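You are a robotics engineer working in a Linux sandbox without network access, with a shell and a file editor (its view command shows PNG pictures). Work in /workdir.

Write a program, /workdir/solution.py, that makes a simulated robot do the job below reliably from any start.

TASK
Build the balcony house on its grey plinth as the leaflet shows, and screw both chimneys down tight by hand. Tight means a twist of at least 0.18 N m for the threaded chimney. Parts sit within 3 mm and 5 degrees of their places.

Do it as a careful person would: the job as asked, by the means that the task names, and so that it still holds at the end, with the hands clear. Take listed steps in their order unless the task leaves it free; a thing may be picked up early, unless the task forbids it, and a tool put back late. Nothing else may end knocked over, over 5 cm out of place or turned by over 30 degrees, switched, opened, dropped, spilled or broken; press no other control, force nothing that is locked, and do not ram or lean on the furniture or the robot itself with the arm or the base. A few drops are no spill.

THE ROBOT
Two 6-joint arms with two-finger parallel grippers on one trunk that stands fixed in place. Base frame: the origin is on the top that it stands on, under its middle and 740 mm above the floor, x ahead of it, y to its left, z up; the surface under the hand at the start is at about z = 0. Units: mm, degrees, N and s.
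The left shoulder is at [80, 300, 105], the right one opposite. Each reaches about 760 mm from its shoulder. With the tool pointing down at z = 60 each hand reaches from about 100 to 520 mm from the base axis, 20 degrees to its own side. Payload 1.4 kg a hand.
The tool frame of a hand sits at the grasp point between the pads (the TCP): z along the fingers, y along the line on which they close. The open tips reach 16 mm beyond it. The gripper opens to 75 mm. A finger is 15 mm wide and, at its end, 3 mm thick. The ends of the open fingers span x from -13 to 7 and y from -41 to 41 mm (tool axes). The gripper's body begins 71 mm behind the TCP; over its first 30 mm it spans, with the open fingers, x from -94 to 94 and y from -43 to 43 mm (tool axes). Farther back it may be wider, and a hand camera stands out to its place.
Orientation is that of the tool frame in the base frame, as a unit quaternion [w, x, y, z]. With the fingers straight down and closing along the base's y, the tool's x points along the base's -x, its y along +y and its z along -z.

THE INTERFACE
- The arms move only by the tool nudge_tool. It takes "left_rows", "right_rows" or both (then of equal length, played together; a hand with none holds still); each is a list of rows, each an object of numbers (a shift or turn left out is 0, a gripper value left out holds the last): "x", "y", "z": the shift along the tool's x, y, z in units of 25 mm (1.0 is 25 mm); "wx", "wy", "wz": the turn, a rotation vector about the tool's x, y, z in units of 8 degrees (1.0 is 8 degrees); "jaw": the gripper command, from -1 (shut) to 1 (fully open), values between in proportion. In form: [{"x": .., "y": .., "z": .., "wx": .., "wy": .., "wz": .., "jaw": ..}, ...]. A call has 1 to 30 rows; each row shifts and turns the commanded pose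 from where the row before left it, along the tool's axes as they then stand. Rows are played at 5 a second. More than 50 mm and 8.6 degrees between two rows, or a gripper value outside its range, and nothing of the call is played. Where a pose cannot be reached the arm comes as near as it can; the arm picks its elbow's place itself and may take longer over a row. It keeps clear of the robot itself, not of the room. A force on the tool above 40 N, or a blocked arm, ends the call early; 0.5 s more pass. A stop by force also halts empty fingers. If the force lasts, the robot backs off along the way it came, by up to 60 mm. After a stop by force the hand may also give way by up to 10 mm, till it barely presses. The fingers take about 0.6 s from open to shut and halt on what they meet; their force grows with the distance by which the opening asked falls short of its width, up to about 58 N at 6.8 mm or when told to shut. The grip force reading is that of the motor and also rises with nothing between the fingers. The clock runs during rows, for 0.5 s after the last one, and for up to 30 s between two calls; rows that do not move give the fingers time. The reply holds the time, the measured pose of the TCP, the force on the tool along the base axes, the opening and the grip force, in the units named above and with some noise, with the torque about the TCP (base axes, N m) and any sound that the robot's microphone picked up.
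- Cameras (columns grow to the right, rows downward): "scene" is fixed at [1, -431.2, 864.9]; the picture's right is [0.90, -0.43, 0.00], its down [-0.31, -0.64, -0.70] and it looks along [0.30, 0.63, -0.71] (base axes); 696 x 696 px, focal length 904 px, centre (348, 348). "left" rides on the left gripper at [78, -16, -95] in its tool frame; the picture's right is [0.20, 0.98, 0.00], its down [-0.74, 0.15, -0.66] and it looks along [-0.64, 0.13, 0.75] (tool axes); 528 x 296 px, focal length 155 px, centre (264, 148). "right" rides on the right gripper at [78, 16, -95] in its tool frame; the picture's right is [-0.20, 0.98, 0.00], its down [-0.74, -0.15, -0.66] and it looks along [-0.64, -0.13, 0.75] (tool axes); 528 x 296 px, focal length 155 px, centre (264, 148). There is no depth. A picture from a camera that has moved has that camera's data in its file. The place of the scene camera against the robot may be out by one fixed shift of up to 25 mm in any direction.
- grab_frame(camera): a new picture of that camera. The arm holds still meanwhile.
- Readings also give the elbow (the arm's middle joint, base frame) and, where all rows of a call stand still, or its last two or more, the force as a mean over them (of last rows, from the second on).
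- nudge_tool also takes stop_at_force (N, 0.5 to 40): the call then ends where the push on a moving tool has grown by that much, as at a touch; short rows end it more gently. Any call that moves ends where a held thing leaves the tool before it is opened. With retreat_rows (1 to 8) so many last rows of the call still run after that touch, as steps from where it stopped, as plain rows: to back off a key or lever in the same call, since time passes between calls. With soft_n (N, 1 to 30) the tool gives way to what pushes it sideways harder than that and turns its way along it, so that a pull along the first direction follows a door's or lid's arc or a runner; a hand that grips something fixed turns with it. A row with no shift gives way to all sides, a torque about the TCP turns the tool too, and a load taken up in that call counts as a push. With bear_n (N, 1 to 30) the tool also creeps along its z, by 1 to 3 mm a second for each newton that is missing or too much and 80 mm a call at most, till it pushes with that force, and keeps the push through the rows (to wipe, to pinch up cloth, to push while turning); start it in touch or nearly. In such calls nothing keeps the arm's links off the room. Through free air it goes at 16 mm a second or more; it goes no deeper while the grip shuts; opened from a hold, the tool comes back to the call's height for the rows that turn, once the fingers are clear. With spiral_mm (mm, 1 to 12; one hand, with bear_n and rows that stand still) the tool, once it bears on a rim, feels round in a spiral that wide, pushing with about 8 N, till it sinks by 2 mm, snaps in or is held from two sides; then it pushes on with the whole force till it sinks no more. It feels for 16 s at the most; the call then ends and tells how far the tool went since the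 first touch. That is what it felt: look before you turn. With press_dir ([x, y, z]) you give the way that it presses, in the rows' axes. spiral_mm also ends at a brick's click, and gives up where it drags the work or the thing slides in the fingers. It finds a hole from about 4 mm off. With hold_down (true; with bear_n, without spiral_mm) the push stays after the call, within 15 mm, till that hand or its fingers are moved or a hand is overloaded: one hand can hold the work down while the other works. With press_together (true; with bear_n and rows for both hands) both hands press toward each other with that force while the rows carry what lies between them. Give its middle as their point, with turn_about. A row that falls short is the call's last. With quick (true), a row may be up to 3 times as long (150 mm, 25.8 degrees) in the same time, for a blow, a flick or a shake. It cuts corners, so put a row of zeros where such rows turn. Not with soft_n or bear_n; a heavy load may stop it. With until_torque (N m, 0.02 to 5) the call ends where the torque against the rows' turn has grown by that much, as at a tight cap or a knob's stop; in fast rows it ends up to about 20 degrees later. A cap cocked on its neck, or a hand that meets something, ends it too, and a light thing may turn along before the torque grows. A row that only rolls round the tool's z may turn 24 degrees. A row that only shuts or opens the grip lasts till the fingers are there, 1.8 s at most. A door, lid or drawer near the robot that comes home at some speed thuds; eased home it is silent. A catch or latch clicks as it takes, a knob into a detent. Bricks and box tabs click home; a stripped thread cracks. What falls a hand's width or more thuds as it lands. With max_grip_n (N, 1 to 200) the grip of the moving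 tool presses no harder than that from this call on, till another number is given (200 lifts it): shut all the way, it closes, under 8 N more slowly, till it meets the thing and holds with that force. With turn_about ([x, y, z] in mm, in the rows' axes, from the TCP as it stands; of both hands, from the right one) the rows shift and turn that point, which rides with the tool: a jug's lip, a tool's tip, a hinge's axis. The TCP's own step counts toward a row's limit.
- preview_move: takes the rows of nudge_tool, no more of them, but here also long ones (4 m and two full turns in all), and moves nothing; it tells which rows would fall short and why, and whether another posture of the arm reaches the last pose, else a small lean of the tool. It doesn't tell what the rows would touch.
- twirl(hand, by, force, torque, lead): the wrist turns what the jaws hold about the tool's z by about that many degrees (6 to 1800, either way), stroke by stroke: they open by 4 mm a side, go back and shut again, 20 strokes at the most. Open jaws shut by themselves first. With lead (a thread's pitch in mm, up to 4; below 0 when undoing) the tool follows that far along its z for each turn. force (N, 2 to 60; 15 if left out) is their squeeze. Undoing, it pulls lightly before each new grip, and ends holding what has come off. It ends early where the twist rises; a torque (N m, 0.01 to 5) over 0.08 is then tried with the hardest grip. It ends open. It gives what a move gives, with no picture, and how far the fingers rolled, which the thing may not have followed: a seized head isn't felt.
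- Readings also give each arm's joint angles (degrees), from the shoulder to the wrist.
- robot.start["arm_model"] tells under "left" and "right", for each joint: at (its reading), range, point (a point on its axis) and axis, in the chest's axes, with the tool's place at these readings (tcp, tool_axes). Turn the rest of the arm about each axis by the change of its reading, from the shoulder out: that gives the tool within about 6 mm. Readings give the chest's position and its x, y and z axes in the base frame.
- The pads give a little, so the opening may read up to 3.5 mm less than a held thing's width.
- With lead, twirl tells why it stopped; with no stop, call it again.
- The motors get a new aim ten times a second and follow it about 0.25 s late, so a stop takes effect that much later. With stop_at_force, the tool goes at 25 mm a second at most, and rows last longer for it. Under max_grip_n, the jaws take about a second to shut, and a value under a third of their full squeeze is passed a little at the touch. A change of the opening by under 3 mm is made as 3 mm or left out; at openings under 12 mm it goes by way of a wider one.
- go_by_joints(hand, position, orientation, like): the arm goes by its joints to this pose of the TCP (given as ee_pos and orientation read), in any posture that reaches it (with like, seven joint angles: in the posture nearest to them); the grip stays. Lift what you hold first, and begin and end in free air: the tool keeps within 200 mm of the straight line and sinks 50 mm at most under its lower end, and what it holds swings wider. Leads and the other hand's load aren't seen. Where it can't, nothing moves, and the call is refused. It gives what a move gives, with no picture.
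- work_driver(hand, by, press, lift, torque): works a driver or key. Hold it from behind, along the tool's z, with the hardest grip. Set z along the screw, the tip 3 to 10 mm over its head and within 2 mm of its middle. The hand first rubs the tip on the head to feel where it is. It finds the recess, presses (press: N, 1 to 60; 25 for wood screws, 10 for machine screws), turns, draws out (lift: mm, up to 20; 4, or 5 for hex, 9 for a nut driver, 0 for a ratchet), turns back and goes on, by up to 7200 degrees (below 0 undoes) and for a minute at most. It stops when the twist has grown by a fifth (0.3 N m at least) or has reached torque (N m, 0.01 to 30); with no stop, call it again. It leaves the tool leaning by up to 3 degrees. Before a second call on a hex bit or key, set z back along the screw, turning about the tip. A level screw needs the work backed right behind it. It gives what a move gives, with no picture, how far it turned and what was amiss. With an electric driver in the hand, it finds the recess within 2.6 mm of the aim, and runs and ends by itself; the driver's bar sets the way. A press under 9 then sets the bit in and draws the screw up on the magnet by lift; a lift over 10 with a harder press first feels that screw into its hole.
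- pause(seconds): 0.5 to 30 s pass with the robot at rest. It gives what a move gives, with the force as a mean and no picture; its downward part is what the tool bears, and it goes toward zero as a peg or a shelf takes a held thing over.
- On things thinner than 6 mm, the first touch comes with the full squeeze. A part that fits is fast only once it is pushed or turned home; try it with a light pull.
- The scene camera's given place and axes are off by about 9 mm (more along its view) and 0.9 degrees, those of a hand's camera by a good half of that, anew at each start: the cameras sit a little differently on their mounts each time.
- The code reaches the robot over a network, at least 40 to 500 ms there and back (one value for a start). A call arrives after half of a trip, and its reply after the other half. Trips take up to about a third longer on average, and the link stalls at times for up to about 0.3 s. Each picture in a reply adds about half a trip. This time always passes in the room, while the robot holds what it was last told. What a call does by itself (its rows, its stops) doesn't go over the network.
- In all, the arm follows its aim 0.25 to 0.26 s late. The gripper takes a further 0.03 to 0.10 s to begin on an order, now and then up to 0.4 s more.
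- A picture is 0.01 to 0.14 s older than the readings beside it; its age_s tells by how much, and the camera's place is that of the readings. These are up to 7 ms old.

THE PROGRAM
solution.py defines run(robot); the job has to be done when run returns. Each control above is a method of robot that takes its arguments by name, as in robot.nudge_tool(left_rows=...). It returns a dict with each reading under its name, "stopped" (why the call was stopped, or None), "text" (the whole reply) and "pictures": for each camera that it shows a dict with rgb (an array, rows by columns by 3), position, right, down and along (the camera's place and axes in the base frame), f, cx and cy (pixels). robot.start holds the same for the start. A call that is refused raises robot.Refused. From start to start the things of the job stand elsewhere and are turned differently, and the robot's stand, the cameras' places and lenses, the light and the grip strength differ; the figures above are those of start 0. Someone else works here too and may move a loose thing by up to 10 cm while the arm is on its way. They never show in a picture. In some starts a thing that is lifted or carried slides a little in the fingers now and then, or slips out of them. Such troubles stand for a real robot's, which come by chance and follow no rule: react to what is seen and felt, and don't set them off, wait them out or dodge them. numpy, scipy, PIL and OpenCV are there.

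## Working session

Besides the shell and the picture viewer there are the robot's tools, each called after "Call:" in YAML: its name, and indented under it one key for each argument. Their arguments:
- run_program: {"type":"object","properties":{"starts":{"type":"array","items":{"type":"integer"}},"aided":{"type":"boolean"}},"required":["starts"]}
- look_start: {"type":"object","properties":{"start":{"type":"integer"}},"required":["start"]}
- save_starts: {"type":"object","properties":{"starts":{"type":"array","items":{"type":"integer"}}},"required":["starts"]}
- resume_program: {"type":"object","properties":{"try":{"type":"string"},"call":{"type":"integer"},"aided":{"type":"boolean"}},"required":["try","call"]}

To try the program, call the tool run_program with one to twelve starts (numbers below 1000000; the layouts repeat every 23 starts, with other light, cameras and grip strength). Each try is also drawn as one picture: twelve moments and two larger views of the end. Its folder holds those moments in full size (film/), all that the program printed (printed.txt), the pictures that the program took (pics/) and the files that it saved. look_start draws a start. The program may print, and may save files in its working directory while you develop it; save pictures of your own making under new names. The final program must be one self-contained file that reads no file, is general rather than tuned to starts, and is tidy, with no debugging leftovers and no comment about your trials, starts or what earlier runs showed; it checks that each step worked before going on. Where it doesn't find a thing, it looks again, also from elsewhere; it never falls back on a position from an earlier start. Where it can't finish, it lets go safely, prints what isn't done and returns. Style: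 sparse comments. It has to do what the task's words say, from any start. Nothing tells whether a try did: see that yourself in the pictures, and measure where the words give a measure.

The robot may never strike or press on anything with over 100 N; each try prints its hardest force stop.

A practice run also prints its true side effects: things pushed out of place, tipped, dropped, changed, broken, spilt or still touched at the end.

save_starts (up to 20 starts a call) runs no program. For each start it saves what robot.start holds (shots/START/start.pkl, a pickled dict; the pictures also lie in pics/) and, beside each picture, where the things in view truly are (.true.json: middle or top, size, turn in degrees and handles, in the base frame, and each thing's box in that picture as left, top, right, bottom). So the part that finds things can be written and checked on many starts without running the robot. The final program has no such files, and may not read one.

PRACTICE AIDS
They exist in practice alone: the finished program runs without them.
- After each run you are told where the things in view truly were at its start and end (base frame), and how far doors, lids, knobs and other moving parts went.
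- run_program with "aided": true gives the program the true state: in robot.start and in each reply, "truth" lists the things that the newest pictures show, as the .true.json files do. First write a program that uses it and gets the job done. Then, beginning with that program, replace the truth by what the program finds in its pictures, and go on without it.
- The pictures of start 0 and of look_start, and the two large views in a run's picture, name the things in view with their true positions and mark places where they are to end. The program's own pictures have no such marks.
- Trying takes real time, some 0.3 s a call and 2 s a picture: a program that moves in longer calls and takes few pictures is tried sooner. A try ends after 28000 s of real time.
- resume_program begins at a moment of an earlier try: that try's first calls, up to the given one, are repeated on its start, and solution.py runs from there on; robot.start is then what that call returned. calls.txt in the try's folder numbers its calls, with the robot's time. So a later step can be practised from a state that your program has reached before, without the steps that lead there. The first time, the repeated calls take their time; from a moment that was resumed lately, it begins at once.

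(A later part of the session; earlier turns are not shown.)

```bash
cd /workdir && cat src/watch.py
```

```text
from plan import *

# ---------------------------------------------------------------- looking and calibrating

HAND_VIEW_SPREAD = (0.3, 0.3, 0.3, 0.07, 0.07, 0.07)
SCENE_VIEW_SPREAD = (1.0, 1.0, 1.0, 0.03, 0.03, 0.03)
FINE = (4.0, 2.5, 1.5, 1.2)
Shot = collections.namedtuple("Shot", "view arm q swing")


def fit_mount(arm, views):
    """Finds a hand camera's place from the open fingers in the mean of its pictures."""
    picture = dict(arm.robot.start["pictures"][arm.hand], rgb=np.mean([v.rgb for v in views], 0))
    fingers = Node(shift(500 * UP), shape=hand_shape(FULLY_OPEN, 0))
    camera = Node(fingers.T @ arm.given_mount, spread=ERROR_SPREAD[12:18])
    palm = Node(fingers.T, shape=Shape([box(ROBOT, -120, 12, -80, 80, -135, -57)]))
    view = View(picture, camera, [palm])
    Matcher(view).search([fingers], camera, camera.spread)
    outlines = align([view], [fingers], [camera], reaches=(3.0, 2.0, 1.5, 1.2))
    log("mount", arm.hand, twist(inv(camera.prior) @ camera.T), agreement(outlines))  # DEV
    if agreement(outlines)[0] > 0.5:
        arm.error[12:18] = arm.expected[12:18] = twist(inv(camera.prior) @ camera.T)
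        arm.certainty[12:18, 12:18] = normal_equations(outlines, [camera], 1.5)[0]


class Watch(Room):
    """Keeps the room's model true by looking."""

    def __init__(self, robot):
        super().__init__(robot)
        self.scene_node = Node(camera_pose(robot.start["pictures"]["scene"]), spread=(14, 14, 14, 0.6, 0.6, 0.6))
        self.greys, self.hints, self.surveyed = {}, [], False

    def scene(self):
        picture = self.robot.grab_frame(camera="scene")["pictures"]["scene"]
        node = Node(self.scene_node.T, spread=SCENE_VIEW_SPREAD)
        bodies = [MAST_BODY] + [body for arm in self.arms for body in arm.bodies()]
        return View(picture, node, bodies, self.greys.get("scene"))

    def look(self, arm):
        for _ in range(3):
            before = arm.tool
            picture = self.robot.grab_frame(camera=arm.hand)["pictures"][arm.hand]
            arm.note_pose(camera_pose(picture) @ inv(arm.given_mount))
            if apart(before, arm.tool)[0] < 0.6:
                break
            log("still moving", apart(before, arm.tool), level=2)  # DEV
        node = Node(arm.tool @ arm.mount(), spread=HAND_VIEW_SPREAD)
        own = arm.bodies()
        bodies = [MAST_BODY, *arm.other.bodies(), *own[:3], Node(inv(arm.mount()), node, shape=own[-1].shape)]
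        return View(picture, node, bodies, self.greys.get(arm.hand))

    def lookouts(self, arm, point, farthest):
        """Free postures from which a hand's camera sees a point, and the ways from the point to the camera."""
        q = RANDOM.uniform((-100, -30, 35, -10, 25, -112), (85, 50, 135, 84, 155, 112), (5000, 6))
        tools = arm.model(q)[-1]
        x, y, z = apply_all(inv(tools @ arm.mount()), point[None])[:, 0].T
        hand = apply_all(tools, hand_shape(FULLY_OPEN, 0).corners[::3])
        good = (abs(x) < 0.8 * z) & (abs(y + 0.35 * z) < 0.4 * z) & (abs(hand[..., :2] - (270, 0)) < (230, 760)).all((1, 2))
        q, out = q[good], (tools[good] @ arm.mount())[:, :3, 3] - point
        free = self.clearance(arm, q, FULLY_OPEN, self.obstacles(arm), self.unknown_height) > AMPLE - 0.1
        q, out = q[free], out[free]
        hidden = cast(point, unit(out), [p for p in self.parts if norm(p.middle - point) > 1])[0] < norm(out)
        distance = norm(out) + 150 * hidden
        best = np.argsort(distance)[:max(6, (distance < farthest).sum())]
        return q[best], unit(out[best])

    def tour(self, arm, points, farthest):
        """Looks at each point from a posture and a side unlike the others."""
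        chosen, shots = [np.r_[arm.q, 0 * UP]], []
        for point in points:
            ways = np.hstack(self.lookouts(self.use(arm), point, farthest))
            if len(ways):
                unlike = norm((ways[:, None] - chosen) * (1, 1, 1, 1, 1, 0.5, 100, 100, 100)).min(1)
                chosen.append(ways[unlike.argmax()])
        chosen = [way[:6] for way in chosen[1:]]
        while chosen:
            self.travel(arm, chosen.pop(abs(np.array(chosen) - arm.q).max(1).argmin()), FULLY_OPEN)
            shots.append(Shot(self.look(arm), arm, arm.q, arm.swing))
        return shots

    def views_of(self, point, count, farthest):
        arm = min(self.arms, key=lambda arm: norm(arm.foot - point))
        return [shot.view for shot in self.tour(arm, [point] * count, farthest)]

    def calibrate(self, shots, scenes, reaches=(2.0, 1.2)):
        """Fits the arms' errors, the cameras and the parts to all the pictures together."""
        def predicted(shot, error):
            return shot.arm.model(shot.q, shot.swing, error)[-1] @ shot.arm.mount(error)

        def solve(H, g):
            n, m = len(g), len(ERROR_MEAN)
            H, g = np.pad(H, (0, 2 * m)), np.pad(g, (0, 2 * m))
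            own = {arm: slice(n + k * m, n + k * m + m) for k, arm in enumerate(self.arms)}
            for arm, e in own.items():
                H[e, e], g[e] = arm.certainty, arm.certainty @ (arm.error - arm.expected)
            for k, (shot, J) in enumerate(zip(shots, slopes)):
                node, v, e = shot.view.node, slice(6 * k, 6 * k + 6), own[shot.arm]
                H[e, v] = -J / node.spread ** 2
                H[v, e] = H[e, v].T
                H[e, e] -= H[e, v] @ J.T
                g[e] += H[e, v] @ twist(inv(node.prior) @ node.T)
            step = np.linalg.solve(H, g)
            for arm, e in own.items():
                arm.error = arm.error - step[e]
            for shot in shots:
                shot.view.node.prior = predicted(shot, shot.arm.error)
            return step[:n]

        slopes, nudges = [], 0.01 * np.eye(len(ERROR_MEAN))
        for shot in shots:
            prior = shot.view.node.prior = predicted(shot, shot.arm.error)
            slopes.append(100 * twist(inv(prior) @ np.array([predicted(shot, shot.arm.error + d) for d in nudges])))
        parts = [part for part in self.parts if part.name != "leaflet"]
        for part in parts:
            part.ground(30, 20)
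        outlines = align([shot.view for shot in shots] + scenes, parts,
                         [shot.view.node for shot in shots] + [self.scene_node] + parts, self.parts, reaches, solve)
        for arm in self.arms:
            arm.node.T = arm.model(arm.q, arm.swing)[-1]
        return outlines

    def place_shot(self, shot, spread):
        """Finds where a picture was taken from; tells whether the known parts fit it."""
        node = shot.view.node
        parts = [part for part in self.parts if part.name != "leaflet"]
        node.put(shot.arm.model(shot.q, shot.swing)[-1] @ shot.arm.mount(), 3 * np.array(spread))
        Matcher(shot.view).search(parts, node, spread, self.parts, count=int(300 * spread[0]))
        share, amount = agreement(align([shot.view], parts, [node], self.parts))
        log("shot", shot.arm.hand, spread[0], twist(inv(node.prior) @ node.T), round(share, 2), round(amount), level=2)  # DEV
        node.spread = np.array(HAND_VIEW_SPREAD)
        return share > 0.52 and amount > 50

    def place_shots(self, shots, scenes):
        placed = []
        for shot in shots * 2:
            if all(shot is not other for other in placed):
                before = sum(other.arm is shot.arm for other in placed)
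                mm, degrees = (13, 2.7) if before < 2 else (6, 1.5) if before < 5 else (3, 0.6)
                if self.place_shot(shot, (mm,) * 3 + (degrees,) * 3):
                    placed.append(shot)
                    if before in (1, 4):
                        self.calibrate(placed, scenes, (1.5,))
        self.calibrate(placed, scenes)
        return placed

    def first_sight(self, views):
        """Finds what the scene camera shows, and from that how it hangs over the table."""
        grey = self.greys["scene"] = commonest_grey(np.concatenate([view.table_colours() for view in views]))
        for view in views:
            view.node, view.grey = self.scene_node, grey
        for name in STOCK:
            before = len(self.parts)
            hunt([name], views, self.parts, slack=6 if before < 2 else 3 if before < 4 else 2)
            if before < len(self.parts) < 9:
                self.calibrate([], views)
        log("first sight", len(self.parts), self.missing())  # DEV
        if len(self.parts) < 3:
            raise Setback("the kit is not in sight")

    def first_tour(self, arm):
        middles = np.array([part.middle for part in self.parts if part.name != "leaflet"])
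        near = np.resize(middles[np.argsort(norm(middles - arm.foot))], (8, 3))
        shots = self.tour(arm, (near + near.mean(0)) / 2, 430)
        views = [shot.view for shot in shots]
        fit_mount(arm, views)
        grey = self.greys[arm.hand] = commonest_grey(np.concatenate([view.table_colours() for view in views]))
        for view in views:
            view.grey, view.robot_bodies[-1].T = grey, inv(arm.mount())
        return shots

    def forget(self, part):
        self.parts.remove(part)
        self.hints.append(part.middle * (1, 1, 0) + 25 * UP)

    def refind_house(self, views, without=None):
        """Refines where the house stands, searching ever wider if it has been moved."""
        plinth, before, tries = self.plinth, self.plinth.T, []
        bodies = [part for part in self.house() if part is not without]
        for slide, view in [(0, None), *itertools.product((6, 20, 45, 60), views[-3:])]:
            plinth.T, views[-1].node.T = before, views[-1].node.prior
            if slide:
                Matcher(view).search(bodies, plinth, (slide, slide, 0, 0, 0, slide / 3), self.parts, (5.0, 2.4, 1.6))
            plinth.ground(2, 1.5)
            outlines = align(views, bodies, [plinth, views[-1].node], self.parts, FINE)
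            tries.append((agreement(outlines)[0], plinth.T))
            doubtful = any(share < 0.68 and amount > 60 for share, amount in (agreement(outlines, None, v) for v in views))
            if max(t[0] for t in tries) > 0.6 and (len(tries) > len(views) or not doubtful):
                break
        share, plinth.T = max(tries, key=lambda t: t[0])
        log("house", twist(inv(before) @ plinth.T), np.array([t[0] for t in tries]), [np.round(agreement(outlines, None, v), 2) for v in views])  # DEV
        if share < 0.4:
            plinth.T = before
            raise Setback("the house is not to be seen in its place")

    def take_stock(self, views):
        """Forgets the loose parts whose places these pictures show empty; tells whether there were any."""
        gone = []
        for part in self.loose():
            near = [view for view in best_views(views, part.middle, 2, 12)
                    if norm(part.middle - view.eye) < min(0.09 * part.shape.radius, 2.8) * view.f]
            copy, others = Part(part.name, part.T), [p for p in self.parts if p is not part]
            copy.loosen(3, 3)
            merit = rate(copy, align(near, [copy], [copy], others, (3.0, 1.5)), near, others)
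            log("stock", part.name, part.middle, merit, copy.dbg, [v.f for v in near]) if merit is not None and merit < 0.35 else 0  # DEV
            if merit is not None and merit < 0.15:
                gone.append(part)
        for part in gone:
            self.forget(part)
        return bool(gone)

    def track_down(self, name, point, views):
        """Takes a closer look at what may be a missing part; tells whether it is one."""
        merit, part = locate(name, point, views, self.parts)
        log("sighted", name, merit, part.middle, part.world[2, :3])  # DEV
        if merit < 0.22:
            return False
        self.parts += [part] * (merit > 0.5)
        try:
            views += self.views_of(part.middle, 4, 150 + part.shape.radius)
        finally:
            self.parts = [p for p in self.parts if p is not part]
        merit, part = locate(name, part.middle, best_views(views, part.middle, 7), self.parts, part)
        part.find_base()
        log("located", name, merit, part.middle, part.world[2, :3], part.base, getattr(part, "dbg", 0))  # DEV
        snap("located" + name, views[-4:], [Outline(v, part, self.parts) for v in views[-4:]]); keep_views(self, views)  # DEV
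        self.parts += [part] * (merit > least_merit(name))
        return part in self.parts

    def search(self):
        """Looks for missing parts where they were last, then all over the table."""
        middle = np.mean(self.hints or [part.middle for part in self.parts], 0)
        grid = sorted(lattice((170, 430), np.arange(-600, 601, 300), [25]).reshape(-1, 3), key=lambda p: norm(p - middle))
        for point in self.hints * 2 + grid:
            if not set(self.missing()) - set(FIXTURES):
                break
            views = self.views_of(point, 5, 360)
            for arm in self.arms:
                self.park(arm)
            views.append(self.scene())
            if self.hints:
                with contextlib.suppress(Setback):
                    self.refind_house(views)
                self.take_stock(views)
            else:
                hunt(self.missing(), views, self.parts)
            for name in (name for name in self.missing() if name in TOPPLED):
                while lacking(name, self.parts) and self.track_down(name, point, views):
                    pass
            log("searched", point, self.missing())  # DEV
        self.hints = []

    def survey(self):
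        """Gets the arms clear, finds the kit, and learns the errors of arms and cameras."""
        self.parts, self.strip, scenes = [], None, [self.scene()]
        for arm in (arm for arm in self.arms if arm.tool[2, 3] < self.unknown_height):
            arm.line(raised(arm.tool, max(0, 165 - arm.tool[2, 3])), 30, opening=FULLY_OPEN)
            outward = SIDE[arm.hand] * heading(arm.tool[:3, 3] - arm.foot)
            arm.play(np.linspace(arm.q, rest_joints(arm, outward), 9)[1:])
        for arm in self.arms:
            self.park(arm)
        scenes.append(self.scene())
        self.first_sight(scenes)
        middle = np.mean([part.middle for part in self.parts], 0)
        order = sorted(self.arms, key=lambda arm: norm(arm.foot - middle))
        shots = self.place_shots([shot for arm in order for shot in self.first_tour(arm)], scenes)
        views = scenes[1:] + [shot.view for shot in shots]
        self.dev_shots = shots, scenes  # DEV
        review(self.parts, views)
        log("reviewed", len(shots), len(self.parts), self.missing())  # DEV
        hunt(self.missing(), views, self.parts)
        log("hunted", self.missing())  # DEV
        self.search()
        if not self.named("plinth") or not self.named("leaflet"):
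            raise Setback("the plinth or the leaflet is not in sight")
        corners = np.concatenate([apply(p.world, p.shape.corners) for p in self.loose() + [self.plinth]])
        self.strip = np.array([(40, corners[:, 1].min()), (455, corners[:, 1].max())])
        for arm in order[::-1]:
            big = sorted((p.middle for p in self.parts if 60 < p.shape.radius < 200), key=lambda p: norm(p - arm.foot))
            shots += [shot for shot in self.tour(arm, big[:6 if arm is order[0] else 3], 230)
                      if self.place_shot(shot, (2, 2, 2, 0.4, 0.4, 0.4))]
        outlines = self.calibrate(shots, scenes, (2.0, 1.4, 1.2))
        log("calibrated", len(shots), agreement(outlines), self.missing(), "rms", np.sqrt(np.mean([twist(inv(s.view.node.prior) @ s.view.node.T) ** 2 for s in shots], 0)))  # DEV
        for arm in self.arms: log(arm.hand, arm.error, level=2)  # DEV
        if agreement(outlines)[0] < 0.5:
            raise Setback("the pictures do not agree with one another")
        self.surveyed = True
```

```bash
cd /workdir && cat src/job.py
```

```text
from watch import *

# ---------------------------------------------------------------- handling parts

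OVER_ENTRY = 24.0
GRIP_SPREAD = (1.2, 0.4, 1.2, 0.6, 1.5, 0.6)
SLIDE_SPREAD = (6, 0.3, 6, 0.5, 10, 0.5)


class Handler(Watch):
    def __init__(self, robot):
        super().__init__(robot)
        self.leg = None

    def lose(self, part, why):
        self.forget(part)
        raise Setback(f"the {part.name} {why}")

    def refind(self, part, views):
        """Refines where a loose part lies."""
        before, tries = part.T, []
        for widely in (False, True)[:1 + (len(views) == 1)]:
            part.T = before
            if widely:
                part.loosen(9, 7)
                Matcher(views[0], part.shape.paint[0]).search([part], part, part.spread, self.parts)
            part.ground(2.5, 2.5)
            outlines = align(views, [part], [part] + [view.node for view in views], self.parts, FINE)
            merit = rate(part, [o for o in outlines if o.view is views[-1]], views[-1:], self.parts)
            tries.append(((0.3 if merit is None else merit) - 0.04 * widely, part.T))
        merit, part.T = max(tries, key=lambda t: t[0])
        log("refind", part.name, twist(inv(before) @ part.T), np.array([t[0] for t in tries]), getattr(part, "dbg", 0))  # DEV
        snap("refind" + part.name, views, outlines) if len(views) > 1 or merit < 0.4 else 0  # DEV
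        if merit < 0.3:
            part.T = before
            self.lose(part, "is not where it was")

    def grip(self, arm, part, take, opening, width):
        """Comes down on a part, looking at it on the way, and shuts the jaws."""
        self.travel(self.use(arm), arm.joints(backed(part.world @ take, TABLE_RISE)), opening)
        planned, views = part.world @ take, [self.look(arm)]
        self.refind(part, views)
        over = min(apply(part.world, part.shape.corners)[:, 2].max() - apply(planned, PAD * UP)[2] + 17, 50)
        if apart(planned, part.world @ take)[0] < 7:
            arm.settle(backed(part.world @ take, over), 2.0)
            views.append(self.look(arm))
            self.refind(part, views)
        tool, within = part.world @ take, min((opening - width) / 6, 1.5)
        if self.take_stock([views[-1], self.scene()]) or len(views) == 1 or apart(planned, tool)[0] > 7:
            raise Setback("a part has been moved")
        if norm((arm.tool - backed(tool, over))[:2, 3]) > 1.3 * within:
            arm.settle(backed(tool, over), within)
        try:
            arm.settle(tool, 1.0, 12)
        except Setback:
            self.lose(part, "could not be reached")
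        log("at grasp", twist(inv(tool) @ arm.tool), (arm.tool - tool)[:3, 3])  # DEV
        arm.jaws(0)
        log("shut", arm.width, width, (arm.tool - tool)[:3, 3])  # DEV
        if not -4.5 < arm.width - width < 3.5:
            arm.jaws(opening)
            self.lose(part, "is not in the fingers as it should be")

    def pick(self, leg):
        arm, part, self.leg = leg.arm, leg.part, leg
        self.grip(arm, part, leg.take, leg.opening, leg.width)
        off = apply(inv(arm.tool) @ part.world @ leg.take, PAD * UP) * (1, 0, 1)
        part.T, part.parent = shift(-PAD * UP) @ inv(leg.grasp), Node(shift(off), arm.node, GRIP_SPREAD)
        arm.load(part)
        arm.line(raised(arm.tool, CARRY_HEIGHT + 2), 10)
        self.measure_hold(arm)

    def slipped(self, arm):
        return arm.held and arm.width < self.leg.width - 5

    def check_grip(self, arm):
        if self.slipped(arm):
            raise Setback(f"the {arm.held.name} slipped out of the fingers")

    def measure_hold(self, arm, at_house=False):
        """Refines where the held part sits in the fingers, and where the house stands."""
        self.check_grip(arm)
        part, hold, views = arm.held, arm.held.parent, [self.look(arm)]
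        if at_house:
            views.append(self.scene())
            self.refind_house(views)
        before, tries = hold.T, []
        for widen in (0, 0.5, 1, 2):
            hold.T = before
            if widen:
                Matcher(views[0], part.shape.paint[0]).search([part], hold, widen * np.array(SLIDE_SPREAD), self.parts)
            hold.put(hold.T, GRIP_SPREAD)
            outlines = align(views[:1], [part], [hold], self.parts, FINE)
            share, amount = agreement(outlines)
            tries.append(((share - 0.06 * widen) * amount ** 0.3 * (share > 0.5 or not widen), hold.T, hold.prior))
            log("hold try", widen, share, amount, twist(inv(before) @ hold.T), level=2)  # DEV
            if share > 0.72 - 0.1 * widen:
                break
        hold.T, hold.prior = max(tries, key=lambda t: t[0])[1:]
        if at_house:
            self.plinth.ground(1.0, 0.6)
            outlines = align(views, [part, *self.house()], [hold, self.plinth, views[1].node], self.parts, FINE[1:])
        log("hold", part.name, twist(shift(-PAD * UP) @ hold.T), np.array([t[0] for t in tries]), [np.round(agreement(outlines, part, v), 2) for v in views])  # DEV
        snap("hold" + part.name, views, outlines)  # DEV

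    def let_go(self, arm, rise):
        part = arm.held
        part.T, part.parent, part.base = part.world, None, 0.0
        arm.jaws(opening_for(self.leg.width))
        arm.load(None)
        arm.line(backed(arm.tool, rise), 16)

    def tool_for(self, arm, pose):
        return pose @ inv(arm.held.world) @ arm.tool

    def haul(self, arm, tool):
        arm.follow(self.low_route(arm, tool))
        self.check_grip(arm)

    def check_room(self, arm, tool, planned, rise):
        """Makes sure that a tool pose still works when it is no longer the planned one."""
        distance, angle = apart(tool, planned)
        if distance > 40 or angle > 25 or max(distance, angle) > 6 and self.strain(
                arm, backed(tool, 2), opening_for(arm.width), self.obstacles(arm), rise) == np.inf:
            raise Setback(f"the {arm.held.name} has slid in the fingers, or its place has moved")

    def lower(self, arm, tool, height, step):
        """Goes down to a height over a tool pose; tells how far short of it the hand stays."""
        arm.line(raised(tool, height), step, touching=True)
        log("lower", height, (arm.tool - raised(tool, height))[:3, 3], rotvec((arm.tool @ inv(tool))[:3, :3]), arm.force)  # DEV
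        self.check_grip(arm)
        return arm.tool[2, 3] - tool[2, 3] - height

    def set_down(self, arm, place, rest):
        part, planned = arm.held, self.tool_for(arm, place)
        self.haul(arm, backed(planned, CARRY_HEIGHT))
        self.measure_hold(arm)
        tool = self.tool_for(arm, place)
        self.check_room(arm, tool, planned, TABLE_RISE)
        arm.settle(raised(tool, 8), 2.0)
        if self.lower(arm, tool, -2.5 * (bottom(part.name, place) < 1), 5) > 7:
            self.reserved = hulls(part.name, place) + self.reserved
            raise Setback(f"something is under the {part.name}")
        arm.ease()
        self.let_go(arm, TABLE_RISE)
        part.T = rest
        self.refind(part, [self.look(arm)])

    def put_aside(self, arm):
        """Sets the held part down wherever that can be done as it sits in the fingers."""
        self.measure_hold(arm)
        for height, spare in itertools.product((0, 4, 10, 20), (False, True)):
            places, rested, cost = self.free_places(arm.held, 400, spare)
            places = raised(places, height)
            cost += self.strain(arm, self.tool_for(arm, places), opening_for(arm.width), self.obstacles(arm), TABLE_RISE)
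            if (cost < np.inf).any():
                return self.set_down(arm, places[cost.argmin()], rested[cost.argmin()])
        raise Setback(f"found no place to put the {arm.held.name} down")


# ---------------------------------------------------------------- the job

FEEL_OFFSETS = [(0, 0), (0, 0), (1.3, 0), (-1.3, 0), (0, 1.3), (0, -1.3), (1.8, 1.8), (-1.8, -1.8), (1.8, -1.8), (-1.8, 1.8)]
SEAT_PLAY = 2.2
THREAD_START = 4.5
STROKE = 90.0
SNUG, TIGHT = 0.12, 0.31
MOST_SETBACKS = 12


class Job(Handler):
    def __init__(self, robot):
        super().__init__(robot)
        self.drag, self.fitted, self.tight, self.high = None, {}, set(), set()
        self.turned = collections.Counter()

    def fit(self, leg, step):
        """Brings the held part over its guide, feels it in and lowers it to its seat."""
        arm, part = leg.arm, leg.part
        planned = self.seat(step) @ leg.twin @ leg.grasp

        def seated():
            tool = self.tool_for(arm, self.seat(step) @ leg.twin)
            release = max(step.release + planned[2, 3] - tool[2, 3], step.release) if step.release else 0
            self.check_room(arm, raised(tool, release), raised(planned, step.release), step.entry - release + 10)
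            return tool, release or -2.5

        self.haul(arm, raised(seated()[0], step.entry + OVER_ENTRY))
        self.measure_hold(arm, True)
        inside = max(step.entry - 10, -2.5)
        for offset in FEEL_OFFSETS:
            arm.settle(raised(seated()[0], step.entry + 7), 1.5, 8)
            self.measure_hold(arm, True)
            tool, end = seated()
            tool = shift(self.plinth.world[:3, :2] @ offset) @ tool
            arm.settle(raised(tool, step.entry + 4), 0.5, 8)
            self.dev_relative(part, step)  # DEV
            if self.lower(arm, tool, inside, 4) < (8.3 if step.name == "chimney" else 5):
                break
            arm.line(raised(tool, step.entry + 10), 8)
        else:
            raise Setback(f"the {part.name} would not go in")
        for height in np.linspace(inside, end, math.ceil(abs(inside - end) / 45) + 1)[1:]:
            if self.lower(arm, tool, height, 9) > 14:
                break
        arm.ease()
        self.dev_relative(part, step)  # DEV

    def seat(self, step):
        return self.named(step.host)[0].world @ shift(step.seat)

    def gauge(self, arm, step, heights):
        """Tells how high over its seat a fitted part stands; None if it is not on its guide."""
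        part, level = self.fitted[step].part, (inv(self.plinth.world) @ self.seat(step))[2, 3]
        seated = raised(part.T, level - part.T[2, 3])
        for again in range(3):
            part.T, tries = seated, []
            views = self.views_of(part.middle, 2, 260) if again else [self.look(arm)]
            views.append(self.scene())
            self.refind_house(views, part)
            for height in heights:
                part.put(raised(seated, height), (0.5, 0.5, 3, 0.6, 0.6, 6 if step.name == "chimney" else 0.5))
                outlines = align(views, [part], [part], self.parts, FINE[1:])
                merit = rate(part, outlines, views, self.parts) or 0
                tries.append((merit * agreement(outlines)[1] ** 0.3, merit, part.T))
                if height > 4 + step.release and max(t[1] for t in tries) > 0.62:
                    break
            _, merit, part.T = max(tries, key=lambda t: t[0])
            high = part.T[2, 3] - level
            log("gauge", part.name, twist(inv(seated) @ part.T), merit, [(round(t[1], 2), round(t[2][2, 3] - level, 1)) for t in tries[:4]], getattr(part, "dbg", 0))  # DEV
            snap("gauge" + part.name, views, [Outline(v, part, self.parts) for v in views])  # DEV
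            self.dev_relative(part, step)  # DEV
            if merit > 0.35 if again else merit > 0.45 and high < rest_height(step) + SEAT_PLAY:
                return high
        return None

    def confirm(self, step):
        """Sees that a part has gone home, and helps it down if it hasn't."""
        leg = self.fitted[step]
        arm, part = leg.arm, leg.part
        opening = 0 if step.release else opening_for(leg.width)
        for last in (False, False, True):
            high = self.gauge(arm, step, np.arange(0, step.entry + 2, 3.5))
            if high is None:
                del self.fitted[step]
                self.lose(part, "is not in its place")
            if high < rest_height(step) + SEAT_PLAY:
                part.T = raised(part.T, rest_height(step) - high)
                return self.high.discard(step)
            on_top = part.shape.high[0, 2] - apply(leg.grasp, PAD * UP)[2] + 8
            tool = raised(part.world @ leg.grasp, on_top if step.release else 0)
            if last or self.strain(arm, tool, opening, self.things([part]), 45) == np.inf:
                return self.high.add(step)
            self.travel(self.use(arm), arm.joints(raised(tool, 45)), opening)
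            arm.settle(tool, 1.0, 8)
            arm.jaws(0)
            self.lower(arm, tool, rest_height(step) - high - 6, 4)
            arm.ease()
            arm.jaws(opening)
            arm.line(raised(arm.tool, 50))

    def screw(self, step):
        """Gives a chimney some strokes, and small steps once it grows snug, till it is tight."""
        arm, part = self.use(self.builder()), self.fitted[step].part
        width = PINCHES["chimney"][0][2]
        opening, outward = opening_for(width), heading(part.middle - arm.foot)

        def tools(yaw, height=0.0):
            return shift(part.middle + (7 + height) * UP) @ rz(yaw) @ ry(180 - lean) @ shift(-PAD * UP)

        def swing(a, b, height, **options):
            arc = np.linspace(a, b, math.ceil(abs(b - a) / 7.6 + 0.01) + 1)[1:]
            return arm.play(arm.joints(tools(arc, height)), touching=height < 0, **options)

        ways = []
        for lean, start in itertools.product(TURNING_LEAN + np.array([0, -7, 7, 14]), outward + np.arange(15, 76, 15)):
            arc = tools(start - np.linspace(0, STROKE, 7))
            ways.append((self.strain(arm, arc, opening, self.things([part]), 35).max(), lean, start))
        cost, lean, start = min(ways, key=lambda way: way[0])
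        if cost == np.inf:
            raise Setback("there is no room to turn the chimney")
        yaw = start - (start - heading(part.world[:, 0])) % 45
        self.travel(arm, arm.joints(tools(yaw, 35)), opening)
        arm.settle(tools(yaw, 20), 2.0)
        twists = []
        for stroke in range(6):
            if stroke:
                swing(yaw, start, 0)
                yaw = start
            if norm((arm.tool - tools(yaw))[:3, 3] * (1, 1, 0.4)) > 1.6:
                arm.settle(tools(yaw), 1.2, 12)
            arm.jaws(0)
            if abs(arm.width - width) > 5.5:
                raise Setback("the chimney is not between the fingers")
            first = heading(arm.tool[:, 2])
            if not twists or twists[-1] < SNUG:
                swing(yaw, start - STROKE, -2, until_torque=SNUG)
                twists.append(arm.torque[2])
                yaw += wrap(heading(arm.tool[:, 2]) - yaw)
            while yaw > start - STROKE + 3 and not is_tight(twists):
                swing(yaw, yaw - 7.5, -2)
                twists.append(arm.torque[2])
                yaw -= 7.5
            if twists[-1] > SNUG:
                arm.ease()
            angle = wrap(first - heading(arm.tool[:, 2]))
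            part.T = raised(part.T @ rz(-angle), -angle / 360)
            self.turned[step] += angle
            log("stroke", self.turned[step], arm.width, np.array(twists[-8:]), (arm.tool - tools(yaw))[:3, 3])  # DEV
            arm.jaws(opening)
            if is_tight(twists):
                break
        arm.line(raised(arm.tool, 35))
        high = self.gauge(arm, step, (0, 2.2, THREAD_START))
        if high is None:
            del self.fitted[step], self.turned[step]
            self.lose(part, "has come off its rod")
        if is_tight(twists):
            if high > 3 and self.turned[step] < 900:
                raise Setback("the chimney binds before it is down")
            self.tight.add(step)
        elif self.turned[step] > 3000:
            raise Setback("the chimney does not come tight")

    def slide_plinth(self):
        drag, plinth = self.drag, self.plinth
        arm, opening = drag.arm, opening_for(drag.width)
        self.grip(arm, plinth, drag.grasp, opening, drag.width)
        grasp = inv(plinth.world) @ arm.tool
        tools = drag.path @ grasp
        arm.play(arm.joints(np.concatenate([straight(a, b, 4)[1:] for a, b in zip(tools, tools[1:])])), touching=True)
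        arm.ease()
        plinth.T, self.drag, self.reserved = arm.tool @ inv(grasp), None, self.reserved[-2:]
        log("dragged", twist(inv(drag.path[-1]) @ plinth.T), arm.width)  # DEV
        arm.jaws(opening)
        arm.line(raised(arm.tool, TABLE_RISE))
        self.refind_house([self.look(arm), self.scene()])

    def prepare_site(self):
        if self.drag is None:
            self.drag = self.plan_drag(self.plinth)
            self.reserved = [hulls("plinth", T)[0] for T in self.drag.path] + [
                capsule(np.eye(4), self.drag.path[-1][:3, 3], self.drag.arm.foot, 45)]
            log("drag planned", apart(self.drag.path[0], self.drag.path[-1]))  # DEV
        in_way = [p for p in self.loose() if not p.racked and sweep_gaps(self.drag.path[None, 1:], p)[0] < 6]
        if in_way:
            self.carry(self.next_leg(in_way[0]))
        else:
            self.slide_plinth()

    def carry(self, leg, step=None):
        log("LEG", leg.part.name, leg.arm.hand, "final" if leg.final else leg.place[:2, 3], "pinch", apply(leg.grasp, PAD * UP), "lean", np.degrees(np.arccos(-leg.grasp[2, 2])), self.dbg)  # DEV
        self.pick(leg)
        if not leg.final:
            place = leg.place @ leg.twin
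            self.check_room(leg.arm, self.tool_for(leg.arm, place), place @ leg.grasp, TABLE_RISE)
            return self.set_down(leg.arm, place, leg.rest @ leg.twin)
        try:
            self.fit(leg, step)
        except Setback:
            if not self.slipped(leg.arm) or norm((leg.part.world - self.seat(step))[:2, 3]) > 6:
                raise
        self.let_go(leg.arm, min(step.entry + OVER_ENTRY, 60))
        part, seat, self.fitted[step] = leg.part, self.seat(step), leg
        twin = rz(heading((inv(seat) @ part.T)[:, 0])) if step.name == "chimney" else leg.twin
        part.T, part.parent = inv(self.plinth.world) @ seat @ twin, self.plinth
        self.confirm(step)

    def undone(self):
        return [step for step in STEPS if step not in (self.tight if step.name == "chimney" else self.fitted)]

    def advance(self, step):
        if not self.surveyed:
            return self.survey()
        if step in self.fitted:
            return self.screw(step)
        parts = [part for part in self.loose() if part.name == step.name]
        if not parts:
            raise Setback(f"the {step.name} is not to be found")
        if not self.fitted and not self.handy(self.plinth, 7):
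            return self.prepare_site()
        seat = self.seat(step)
        part = min(parts, key=lambda p: norm(p.middle - seat[:3, 3]) - 1000 * bool(self.leg and p is self.leg.part))
        self.carry(self.next_leg(part, raised(seat, step.release), step.entry - step.release + OVER_ENTRY), step)

    def clear_hands(self):
        for arm in self.arms:
            if arm.held:
                arm.jaws(0)
            if self.slipped(arm):
                self.forget(arm.held)
                arm.load(None)
            cramped = self.clearance(arm, arm.q[None], arm.width, self.obstacles(arm), self.unknown_height)[0] < 8
            if cramped and not arm.held:
                arm.jaws(opening_for(arm.width) if arm.squeeze > 5 else arm.width)
                arm.line(backed(arm.tool, np.clip(self.unknown_height + 30 - arm.tool[2, 3], 50, 130)), 14)
            if arm.held:
                arm.line(raised(arm.tool, 20), 10)
                self.put_aside(arm)

    def recover(self):
        """Frees the hands after a setback, and finds the house and the parts again."""
        self.drag = None
        self.clear_hands()
        if not self.surveyed:
            return
        fell = bool(self.hints)
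        if not fell:
            self.refind_house(self.views_of(self.plinth.middle, 2, 300) + [self.scene()])
        self.search()
        rail, balusters = ([step for step in self.fitted if step.name == name] for name in ("handrail", "baluster"))
        for step in (rail or balusters) * fell:
            self.confirm(step)

    def build(self):
        shaken, left = False, len(STEPS)
        for _ in range(200):
            checkpoint(self)  # DEV
            if len(self.undone()) < left:
                self.setbacks, left = 0, len(self.undone())
            if not left or self.setbacks > MOST_SETBACKS:
                break
            try:
                if shaken:
                    self.recover()
                shaken = False
                self.advance(self.undone()[0])
            except (Setback, self.robot.Refused) as why:
                print("Setback:", why)
                log("SETBACK", why); versus_truth(self)  # DEV
                self.setbacks, shaken = self.setbacks + 1, True

    def finish(self):
        for action in [self.clear_hands] * 2 + [functools.partial(self.park, arm) for arm in self.arms]:
            with contextlib.suppress(Setback, self.robot.Refused):
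                action()
        left = [f"{step.name} sits high" for step in self.high] + [
            f"{step.name} not {'tight' if step in self.fitted else 'fitted'}" for step in self.undone()]
        print("Not done: " + ", ".join(left) if left else "The house is built and both chimneys are tight.")
    def dev_relative(self, part, step): relative_truth(self, part, step)  # DEV


def rest_height(step):
    return THREAD_START if step.name == "chimney" else 0.0


def is_tight(twists):
    """Tight by two readings in a row, or by a lasting lower one when the house turns along."""
    return sum(twists[-2:]) > 2 * TIGHT or len(twists) > 4 and min(twists[-5:]) > 0.22


def run(robot):
    job = Job(robot)
    job.build()
    job.finish()
```

```bash
cd /workdir && sed -n 1,280p src/plan.py
```

```text
from arm import *

# ---------------------------------------------------------------- clearance, grasps and routes

AMPLE = 12.0
CLUTTER_HEIGHT = 62.0
CARRY_HEIGHT = 26.0
TABLE_RISE = 80.0
FINGER_PLAY = 12.0
LEG_COST = 12.0
PAD = 9.5
TURNING_LEAN = 42
MOST_LEAN = 76
# Ways to take a grasp: its tilt out of true, and the play of the open fingers.
SQUARELY = ((0, FINGER_PLAY),)
ANYHOW = SQUARELY + ((0, 5),) + tuple((k * tilt, FINGER_PLAY + tilt / 2) for tilt in (10, 16, 24) for k in BOTH)
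# So far from an arm's foot and so skew to it, the house can be reached from its end and its front.
SITE_DISTANCE, SITE_SKEW = 380.0, 54.0


def spots(xs, ys, zs, axis, width, cost):
    return [(point, axis, width, cost) for point in itertools.product(xs, ys, zs)]


def storey_spots(height):
    return (spots((-58, 58), [1.65], [16], 1, 43.3, 1)
            + spots((-56, 0, 56), (-6, 11), [height / 2], 2, height, 5))


def panel_spots(half):
    return (spots([0], (-3.4, 3.4), (12, 31, 52), 0, 2 * half, 1) + spots([0], (-5.8, 5.8), (42, 52), 0, 2 * half, 3)
            + spots([0], (-3.4, 3.4), [31.4], 2, 62.8, 4) + spots((7 - half, half - 7), [0], (8, 31), 1, 8, 3))


# Where the pads may meet on a part: point, closing axis, width, cost.
PINCHES = {
    "plinth": spots((-68, 68), [-32], [42], 1, 8.4, 0),
    "ground storey": spots((-42, 42), [1.65], [54], 1, 43.3, 0) + spots((-54, 54), [1.65], (40, 52), 1, 43.3, 0.5),
    "upper storey": spots([0], [0], [54], 1, 46.6, 0) + spots((-60, 60), [1.65], (40, 55), 1, 43.3, 1),
    "door": [((0, 0, 56), 0, 36, 0), ((0, 0, 54), 1, 8, 5)],
    "shutter": [((0, 0, 56), 0, 28, 0), ((0, 0, 54), 1, 8, 5)],
    "floor": [((x, -37.5, z), 1, 20, abs(x) / 25 + (z - 14.6) / 2) for x in (-36, 0, 36) for z in (14.6, 17.2)],
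    "baluster": [((0, 0, 22), 1, 12.6, 0)],
    "handrail": [((x, 0, z), 1, 16, abs(x) / 25 + z - 8) for x in (-36, 0, 36) for z in (8, 10.4)],
    "roof": [((x, 0, z), 1, 22, abs(x) / 15 + (z - 29.4) / 2) for x in (-22, 0, 22) for z in (29.4, 32)],
    "chimney": [((0, 0, 20), 1, 24.2, 0)],
}
# More of them, for a part that has fallen over or is hard to get at.
SPARE_PINCHES = {
    "ground storey": storey_spots(70) + spots((-19, 19), [0], (16, 54), 1, 46.6, 2),
    "upper storey": storey_spots(72) + spots([0], [0], [16], 1, 46.6, 1),
    "door": panel_spots(18),
    "shutter": panel_spots(14),
    "floor": spots((-68, 68), [-37.5], [14.6], 1, 20, 8) + spots((-66, 0, 66), [-37.5], [8.9], 2, 17.8, 5)
    + spots((-66, 0, 66), [35], [3.4], 2, 6.8, 4),
    "baluster": spots((-1.2, 1.2), [0], [22], 1, 12.6, 1) + spots((-3.5, 3.5), [0], [24], 1, 12.6, 2)
    + spots((-1.2, 1.2), [0], [19.7], 2, 39.4, 4),
    "handrail": spots((-63, 63), [0], [8], 1, 16, 8) + spots((-63, 63), (-3, 3), [5.4], 2, 10.8, 8)
    + spots((-36, 0, 36), (-6, 6), [5.4], 2, 10.8, 2),
    "roof": spots((-70, 70), [0], [29.4], 1, 22, 14) + spots((-72, 72), [0], [18], 2, 36, 8)
    + spots((-24, 0, 24), (-9, 9), [18], 2, 36, 3),
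    "chimney": spots([0], [0], [13], 1, 22.5, 2) + spots((-2, 2), [0], [15], 2, 30, 5),
}
# Let go in the first attitude, a part drops into the second.
TIPPED = {"handrail": [(rx(40), rx(0))], "roof": [(rx(42), rx(0))], "chimney": [(rx(102), rx(85.2))],
          "floor": [(T, rx(0)) for T in (rx(-35), rx(35), ry(-30), ry(30))]}
# The leaflet's order. A part has its seat on a host, meets its guide at entry above the seat,
# and is let go at release above it.
Step = collections.namedtuple("Step", "name host seat entry release")
STEPS = [Step("ground storey", "plinth", (0, 27.7, 19.7), 192.3, 0),
         Step("door", "ground storey", (0, -15.25, 4.7), 65.3, 22),
         Step("floor", "plinth", (0, 5.5, 89.7), 122.3, 0),
         Step("upper storey", "plinth", (0, 27.7, 96.5), 115.5, 0),
         *[Step("shutter", "upper storey", (30 * k, -15.25, 4.7), 67.3, 24) for k in BOTH],
         *[Step("baluster", "floor", (x, -37.5, 7.8), 10, 0) for x in PEG_X],
         Step("handrail", "floor", (0, -37.5, 39.8), 7.4, 0),
         Step("roof", "plinth", (0, 28, 168.5), 43.5, 0),
         *[Step("chimney", "plinth", (45 * k, 28, 204.5), 7.5, 0) for k in BOTH]]
Leg = collections.namedtuple("Leg", "part arm take opening grasp width place rest twin final")
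Stop = collections.namedtuple("Stop", "place rest cost to_go arrive leave")
Drag = collections.namedtuple("Drag", "arm grasp width path")
HULL_CUTS = {"plinth": range(6), "floor": (0, 1, 2), "roof": (0, 1, 2), "baluster": (0, 5, 6)}


def hulls(name, T):
    """A thing as rounded boxes: frame, half sizes, radius."""
    if name == "leaflet":
        return [(T @ shift((0, -29, 132)) @ rx(-27) @ shift((0, 20, 0)), np.array([210, 20, 150]), 4)]
    shape, cuts = SHAPES[name], HULL_CUTS.get(name, (0, None))
    bounds = [(shape.low[a:b].min(0), shape.high[a:b].max(0)) for a, b in zip(cuts, cuts[1:])]
    return [(T @ shift((low + high) / 2), (high - low) / 2, 0) for low, high in bounds]


def capsule(T, a, b, radius):
    a, b = apply(T, [a, b])
    frame = shift((a + b) / 2)
    frame[:3, :3] = np.linalg.svd([b - a])[2].T
    return frame, np.array([norm(b - a) / 2, 0, 0]), radius


@functools.cache
def skin(name):
    points = []
    for T, half, _ in hulls(name, np.eye(4)):
        grid = lattice(*(np.linspace(-h, h, int(h / 8) + 2) for h in half)).reshape(-1, 3)
        points.append(apply(T, grid[np.isclose(abs(grid), half).any(1)]))
    return np.concatenate(points)


def gaps(points, radii, obstacles, enough=AMPLE):
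    """For each row of spheres, the least clearance from the obstacles."""
    flat = np.ascontiguousarray(points.reshape(-1, 3).T, np.float32)
    r = np.broadcast_to(np.float32(radii), points.shape[:-1]).ravel()
    least = np.full(len(r), enough, float)
    for T, half, radius in obstacles:
        reach = np.float32(abs(T[:3, :3]) @ half + radius + enough)
        near = np.nonzero(abs(flat[1] - np.float32(T[1, 3])) - r < reach[1])[0]
        for axis in (0, 2):
            near = near[abs(flat[axis, near] - T[axis, 3]) - r[near] < reach[axis]]
        if len(near):
            out = abs((flat[:, near].T - T[:3, 3]) @ T[:3, :3]) - half
            gap = norm(out.clip(0)) + out.max(1).clip(None, 0) - radius - r[near]
            least[near] = np.minimum(least[near], gap)
    return least.reshape(points.shape[:-1]).min(-1)


def beads(a, b, radius, spacing=None):
    count = int(norm(np.subtract(a, b)) / (spacing or 1.3 * radius)) + 2
    return np.c_[np.linspace(a, b, count), np.full(count, radius)]


@functools.cache
def hand_spheres(hand):
    """Centres, radii with a margin, and the way in which each moves with the jaws."""
    finger = []
    for z in (14.5, 9, 2, -7, -18, -32, -48, -59):
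        x, inner, outer = (np.interp(-z, -FINGER[:, 0], FINGER[:, k]) for k in (1, 2, 3))
        r, y = (outer - inner) / 2, (outer + inner) / 2
        finger.append(beads((x - 1 + r, y, z), (7 - r, y, z), r + 0.5 + (14.5 - z) / 25, 5 + 2 * r))
    finger = np.concatenate(finger)
    y = -20 * SIDE[hand]
    body = np.concatenate([beads((-86, k, -78), (-8, k, -78), 21) for k in (-26, 0, 26)] + [
        beads((80, y, -106), (88, y, -122), 25), beads((15, y / 2, -123), (60, y, -123), 19)])
    spheres = np.r_[finger, finger * (1, -1, 1, 1), body]
    return spheres[:, :3], spheres[:, 3], np.repeat([0.5, -0.5, 0], [len(finger), len(finger), len(body)])


def hand_points(hand, opening):
    centres, radii, side = hand_spheres(hand)
    return centres + np.multiply.outer(opening, side)[..., None] * (0, 1, 0), radii


LIMB_SPHERES = [(k, beads(a, b, r + 7)) for k, a, b, r in LIMBS[2:]]


def opening_for(width):
    return np.minimum(width + FINGER_PLAY, FULLY_OPEN)


def backed(tools, distance):
    """Tool poses drawn back as steeply as the plane of the fingers allows."""
    across = tools[..., :3, 1]
    return shift(distance * unit(UP - across * across[..., 2:])) @ tools


@functools.cache
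def grasps(name, spare=False):
    """Tool poses in a part's frame, with their widths and costs."""
    found = []
    for point, axis, width, cost in PINCHES[name] + (SPARE_PINCHES[name] if spare else []):
        across = (rz(90), np.eye(4), rx(90))[axis]
        flips = (0,) if name in SYMMETRY and axis < 2 else (0, 180)
        points, radii = hand_points("left", opening_for(width))
        for flip, lean in itertools.product(flips, np.arange(-180, 180, 7.5) if spare else range(-42, 71, 7)):
            T = shift(point) @ across @ rz(flip) @ ry(180 - lean) @ shift(-PAD * UP)
            if gaps(apply(T, points)[None], radii, hulls(name, np.eye(4)))[0] > 0:
                awkward = abs(lean - TURNING_LEAN) / 5 if name == "chimney" else abs(lean) / 30
                found.append((T, width, cost + (0 if spare else awkward)))
    return tuple(np.array(column) for column in zip(*found))


@functools.lru_cache(6)
def takes(name, spare, ways):
    """Each grasp on each twin in each way: tool poses, openings and costs."""
    tools, widths, costs = grasps(name, spare)
    twin, tilt, play = (np.array(column) for column in zip(*[(T, *way) for T in twins(name) for way in ways]))
    tools = twin @ tools[:, None] @ shift(PAD * UP) @ rx(tilt) @ raised(np.eye(4), -PAD - abs(tilt) / 7)
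    return tools, np.minimum(widths[:, None] + play, FULLY_OPEN), (costs[:, None] + abs(play - FINGER_PLAY)) / 2


def between(arm, a, b, mm, degrees):
    """Evenly spaced postures from one to another."""
    T = fk(arm.hand, np.linspace(a, b, 7))
    distance, angle = apart(T[:-1], T[1:])
    return np.linspace(a, b, int(6 * max(distance.max() / mm, angle.max() / degrees)) + 2)


def leeway(q):
    return np.minimum(q - LOW - (0, 0, 28, 0, 8, 0), HIGH - q - (0, 0, 0, 0, 8, 0)).min(-1)


def rest_joints(arm, outward=70.0):
    return arm.joints(shift(arm.foot) @ rz(outward * SIDE[arm.hand]) @ shift((290, 0, 285)) @ ry(145))


def arm_hulls(arm, q):
    """An arm with the wide berth that the other one has to give it."""
    links = arm.model(q)
    return [capsule(links[k], a, b, radius + 14) for k, a, b, radius in LIMBS] + [
        (links[-1] @ shift((0, 0, -60)), np.array([100, 55, 76]), 19)]


def carried(arm):
    return apply(inv(arm.tool) @ arm.held.world, skin(arm.held.name)) if arm.held else None


def sweep_gaps(paths, part):
    """The room between a part and the plinth on each of its paths."""
    rim = skin("plinth")[(skin("plinth")[:, 2] < 1) & (abs(skin("plinth")[:, :2]) > (84, 59)).any(1)]
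    return gaps(apply_all(paths, rim + 5 * UP).reshape(len(paths), -1, 3), 0, hulls(part.name, part.world), 30)


class Room:
    """The things on the table and the two arms, and ways to move among them."""

    def __init__(self, robot):
        self.robot, self.arms = robot, [Arm(robot, hand) for hand in SIDE]
        self.parts, self.reserved, self.strip = [], [], None
        self.setbacks, self.chains = 0, {}
        self.arms[0].other, self.arms[1].other = self.arms[::-1]

    def named(self, name):
        return [part for part in self.parts if part.name == name]

    @property
    def plinth(self):
        return self.named("plinth")[0]

    def house(self):
        return [part for part in self.parts if self.plinth in part.chain()]

    def loose(self):
        return [p for p in self.parts if p.parent is None and p.name not in FIXTURES + ("plinth",)]

    def missing(self):
        return [name for name in STOCK if lacking(name, self.parts) > (name == "leaflet")]

    @property
    def unknown_height(self):
        """How high things may reach that are not in the model."""
        if self.strip is None:
            return 228.0
        return max([CLUTTER_HEIGHT] + [2 * SHAPES[name].radius + 15 for name in self.missing() if name not in FIXTURES])

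    def clutter(self):
        """Blocks over the table round the kit's strip, where other things may stand."""
        half = (self.strip[1] - self.strip[0]) / 2 + (5, 25)
        return [(shift((*(self.strip.mean(0) + (half + 1000) * way), 0)), np.array([1000, 1000, CLUTTER_HEIGHT]), 0)
                for way in ((1, 0), (0, -1), (0, 1))]

    def things(self, without=()):
        return [hull for p in self.parts if p not in without for hull in hulls(p.name, p.world)] + [
            capsule(np.eye(4), *piece) for piece in MAST]

    def obstacles(self, arm, without=()):
        return self.things([*without, arm.held]) + arm_hulls(arm.other, arm.other.q)

    def clearances(self, arm, q, opening, obstacles, ground=0.0, load=None):
        """For each posture, the room left to the arm itself, the ground, the first joint's axis and the obstacles."""
        links = arm.model(q)
        points, radii = hand_points(arm.hand, opening)
        shy = radii + 8 + 20 * (hand_spheres(arm.hand)[0][:, 0] > 70)
        if load is not None:
            points, radii, shy = np.r_[points, load], *(np.r_[r, np.full(len(load), 4.0)] for r in (radii, shy))
        points = apply_all(links[-1], points)
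        shoulder = [capsule(np.eye(4), *piece[1:]) for piece in LIMBS[1:3]]
        own = np.minimum(gaps(apply_all(inv(links[1]), points), shy, shoulder),
                         gaps(points, shy, [capsule(shift(arm.foot), (0, 0, 0), (0, 0, 70), 45),
                                            capsule(shift(arm.foot), (0, 0, 65), (0, 0, 70), 60)]))
        points = np.concatenate([points] + [apply_all(links[k], s[:, :3]) for k, s in LIMB_SPHERES[::-1]], 1)
```

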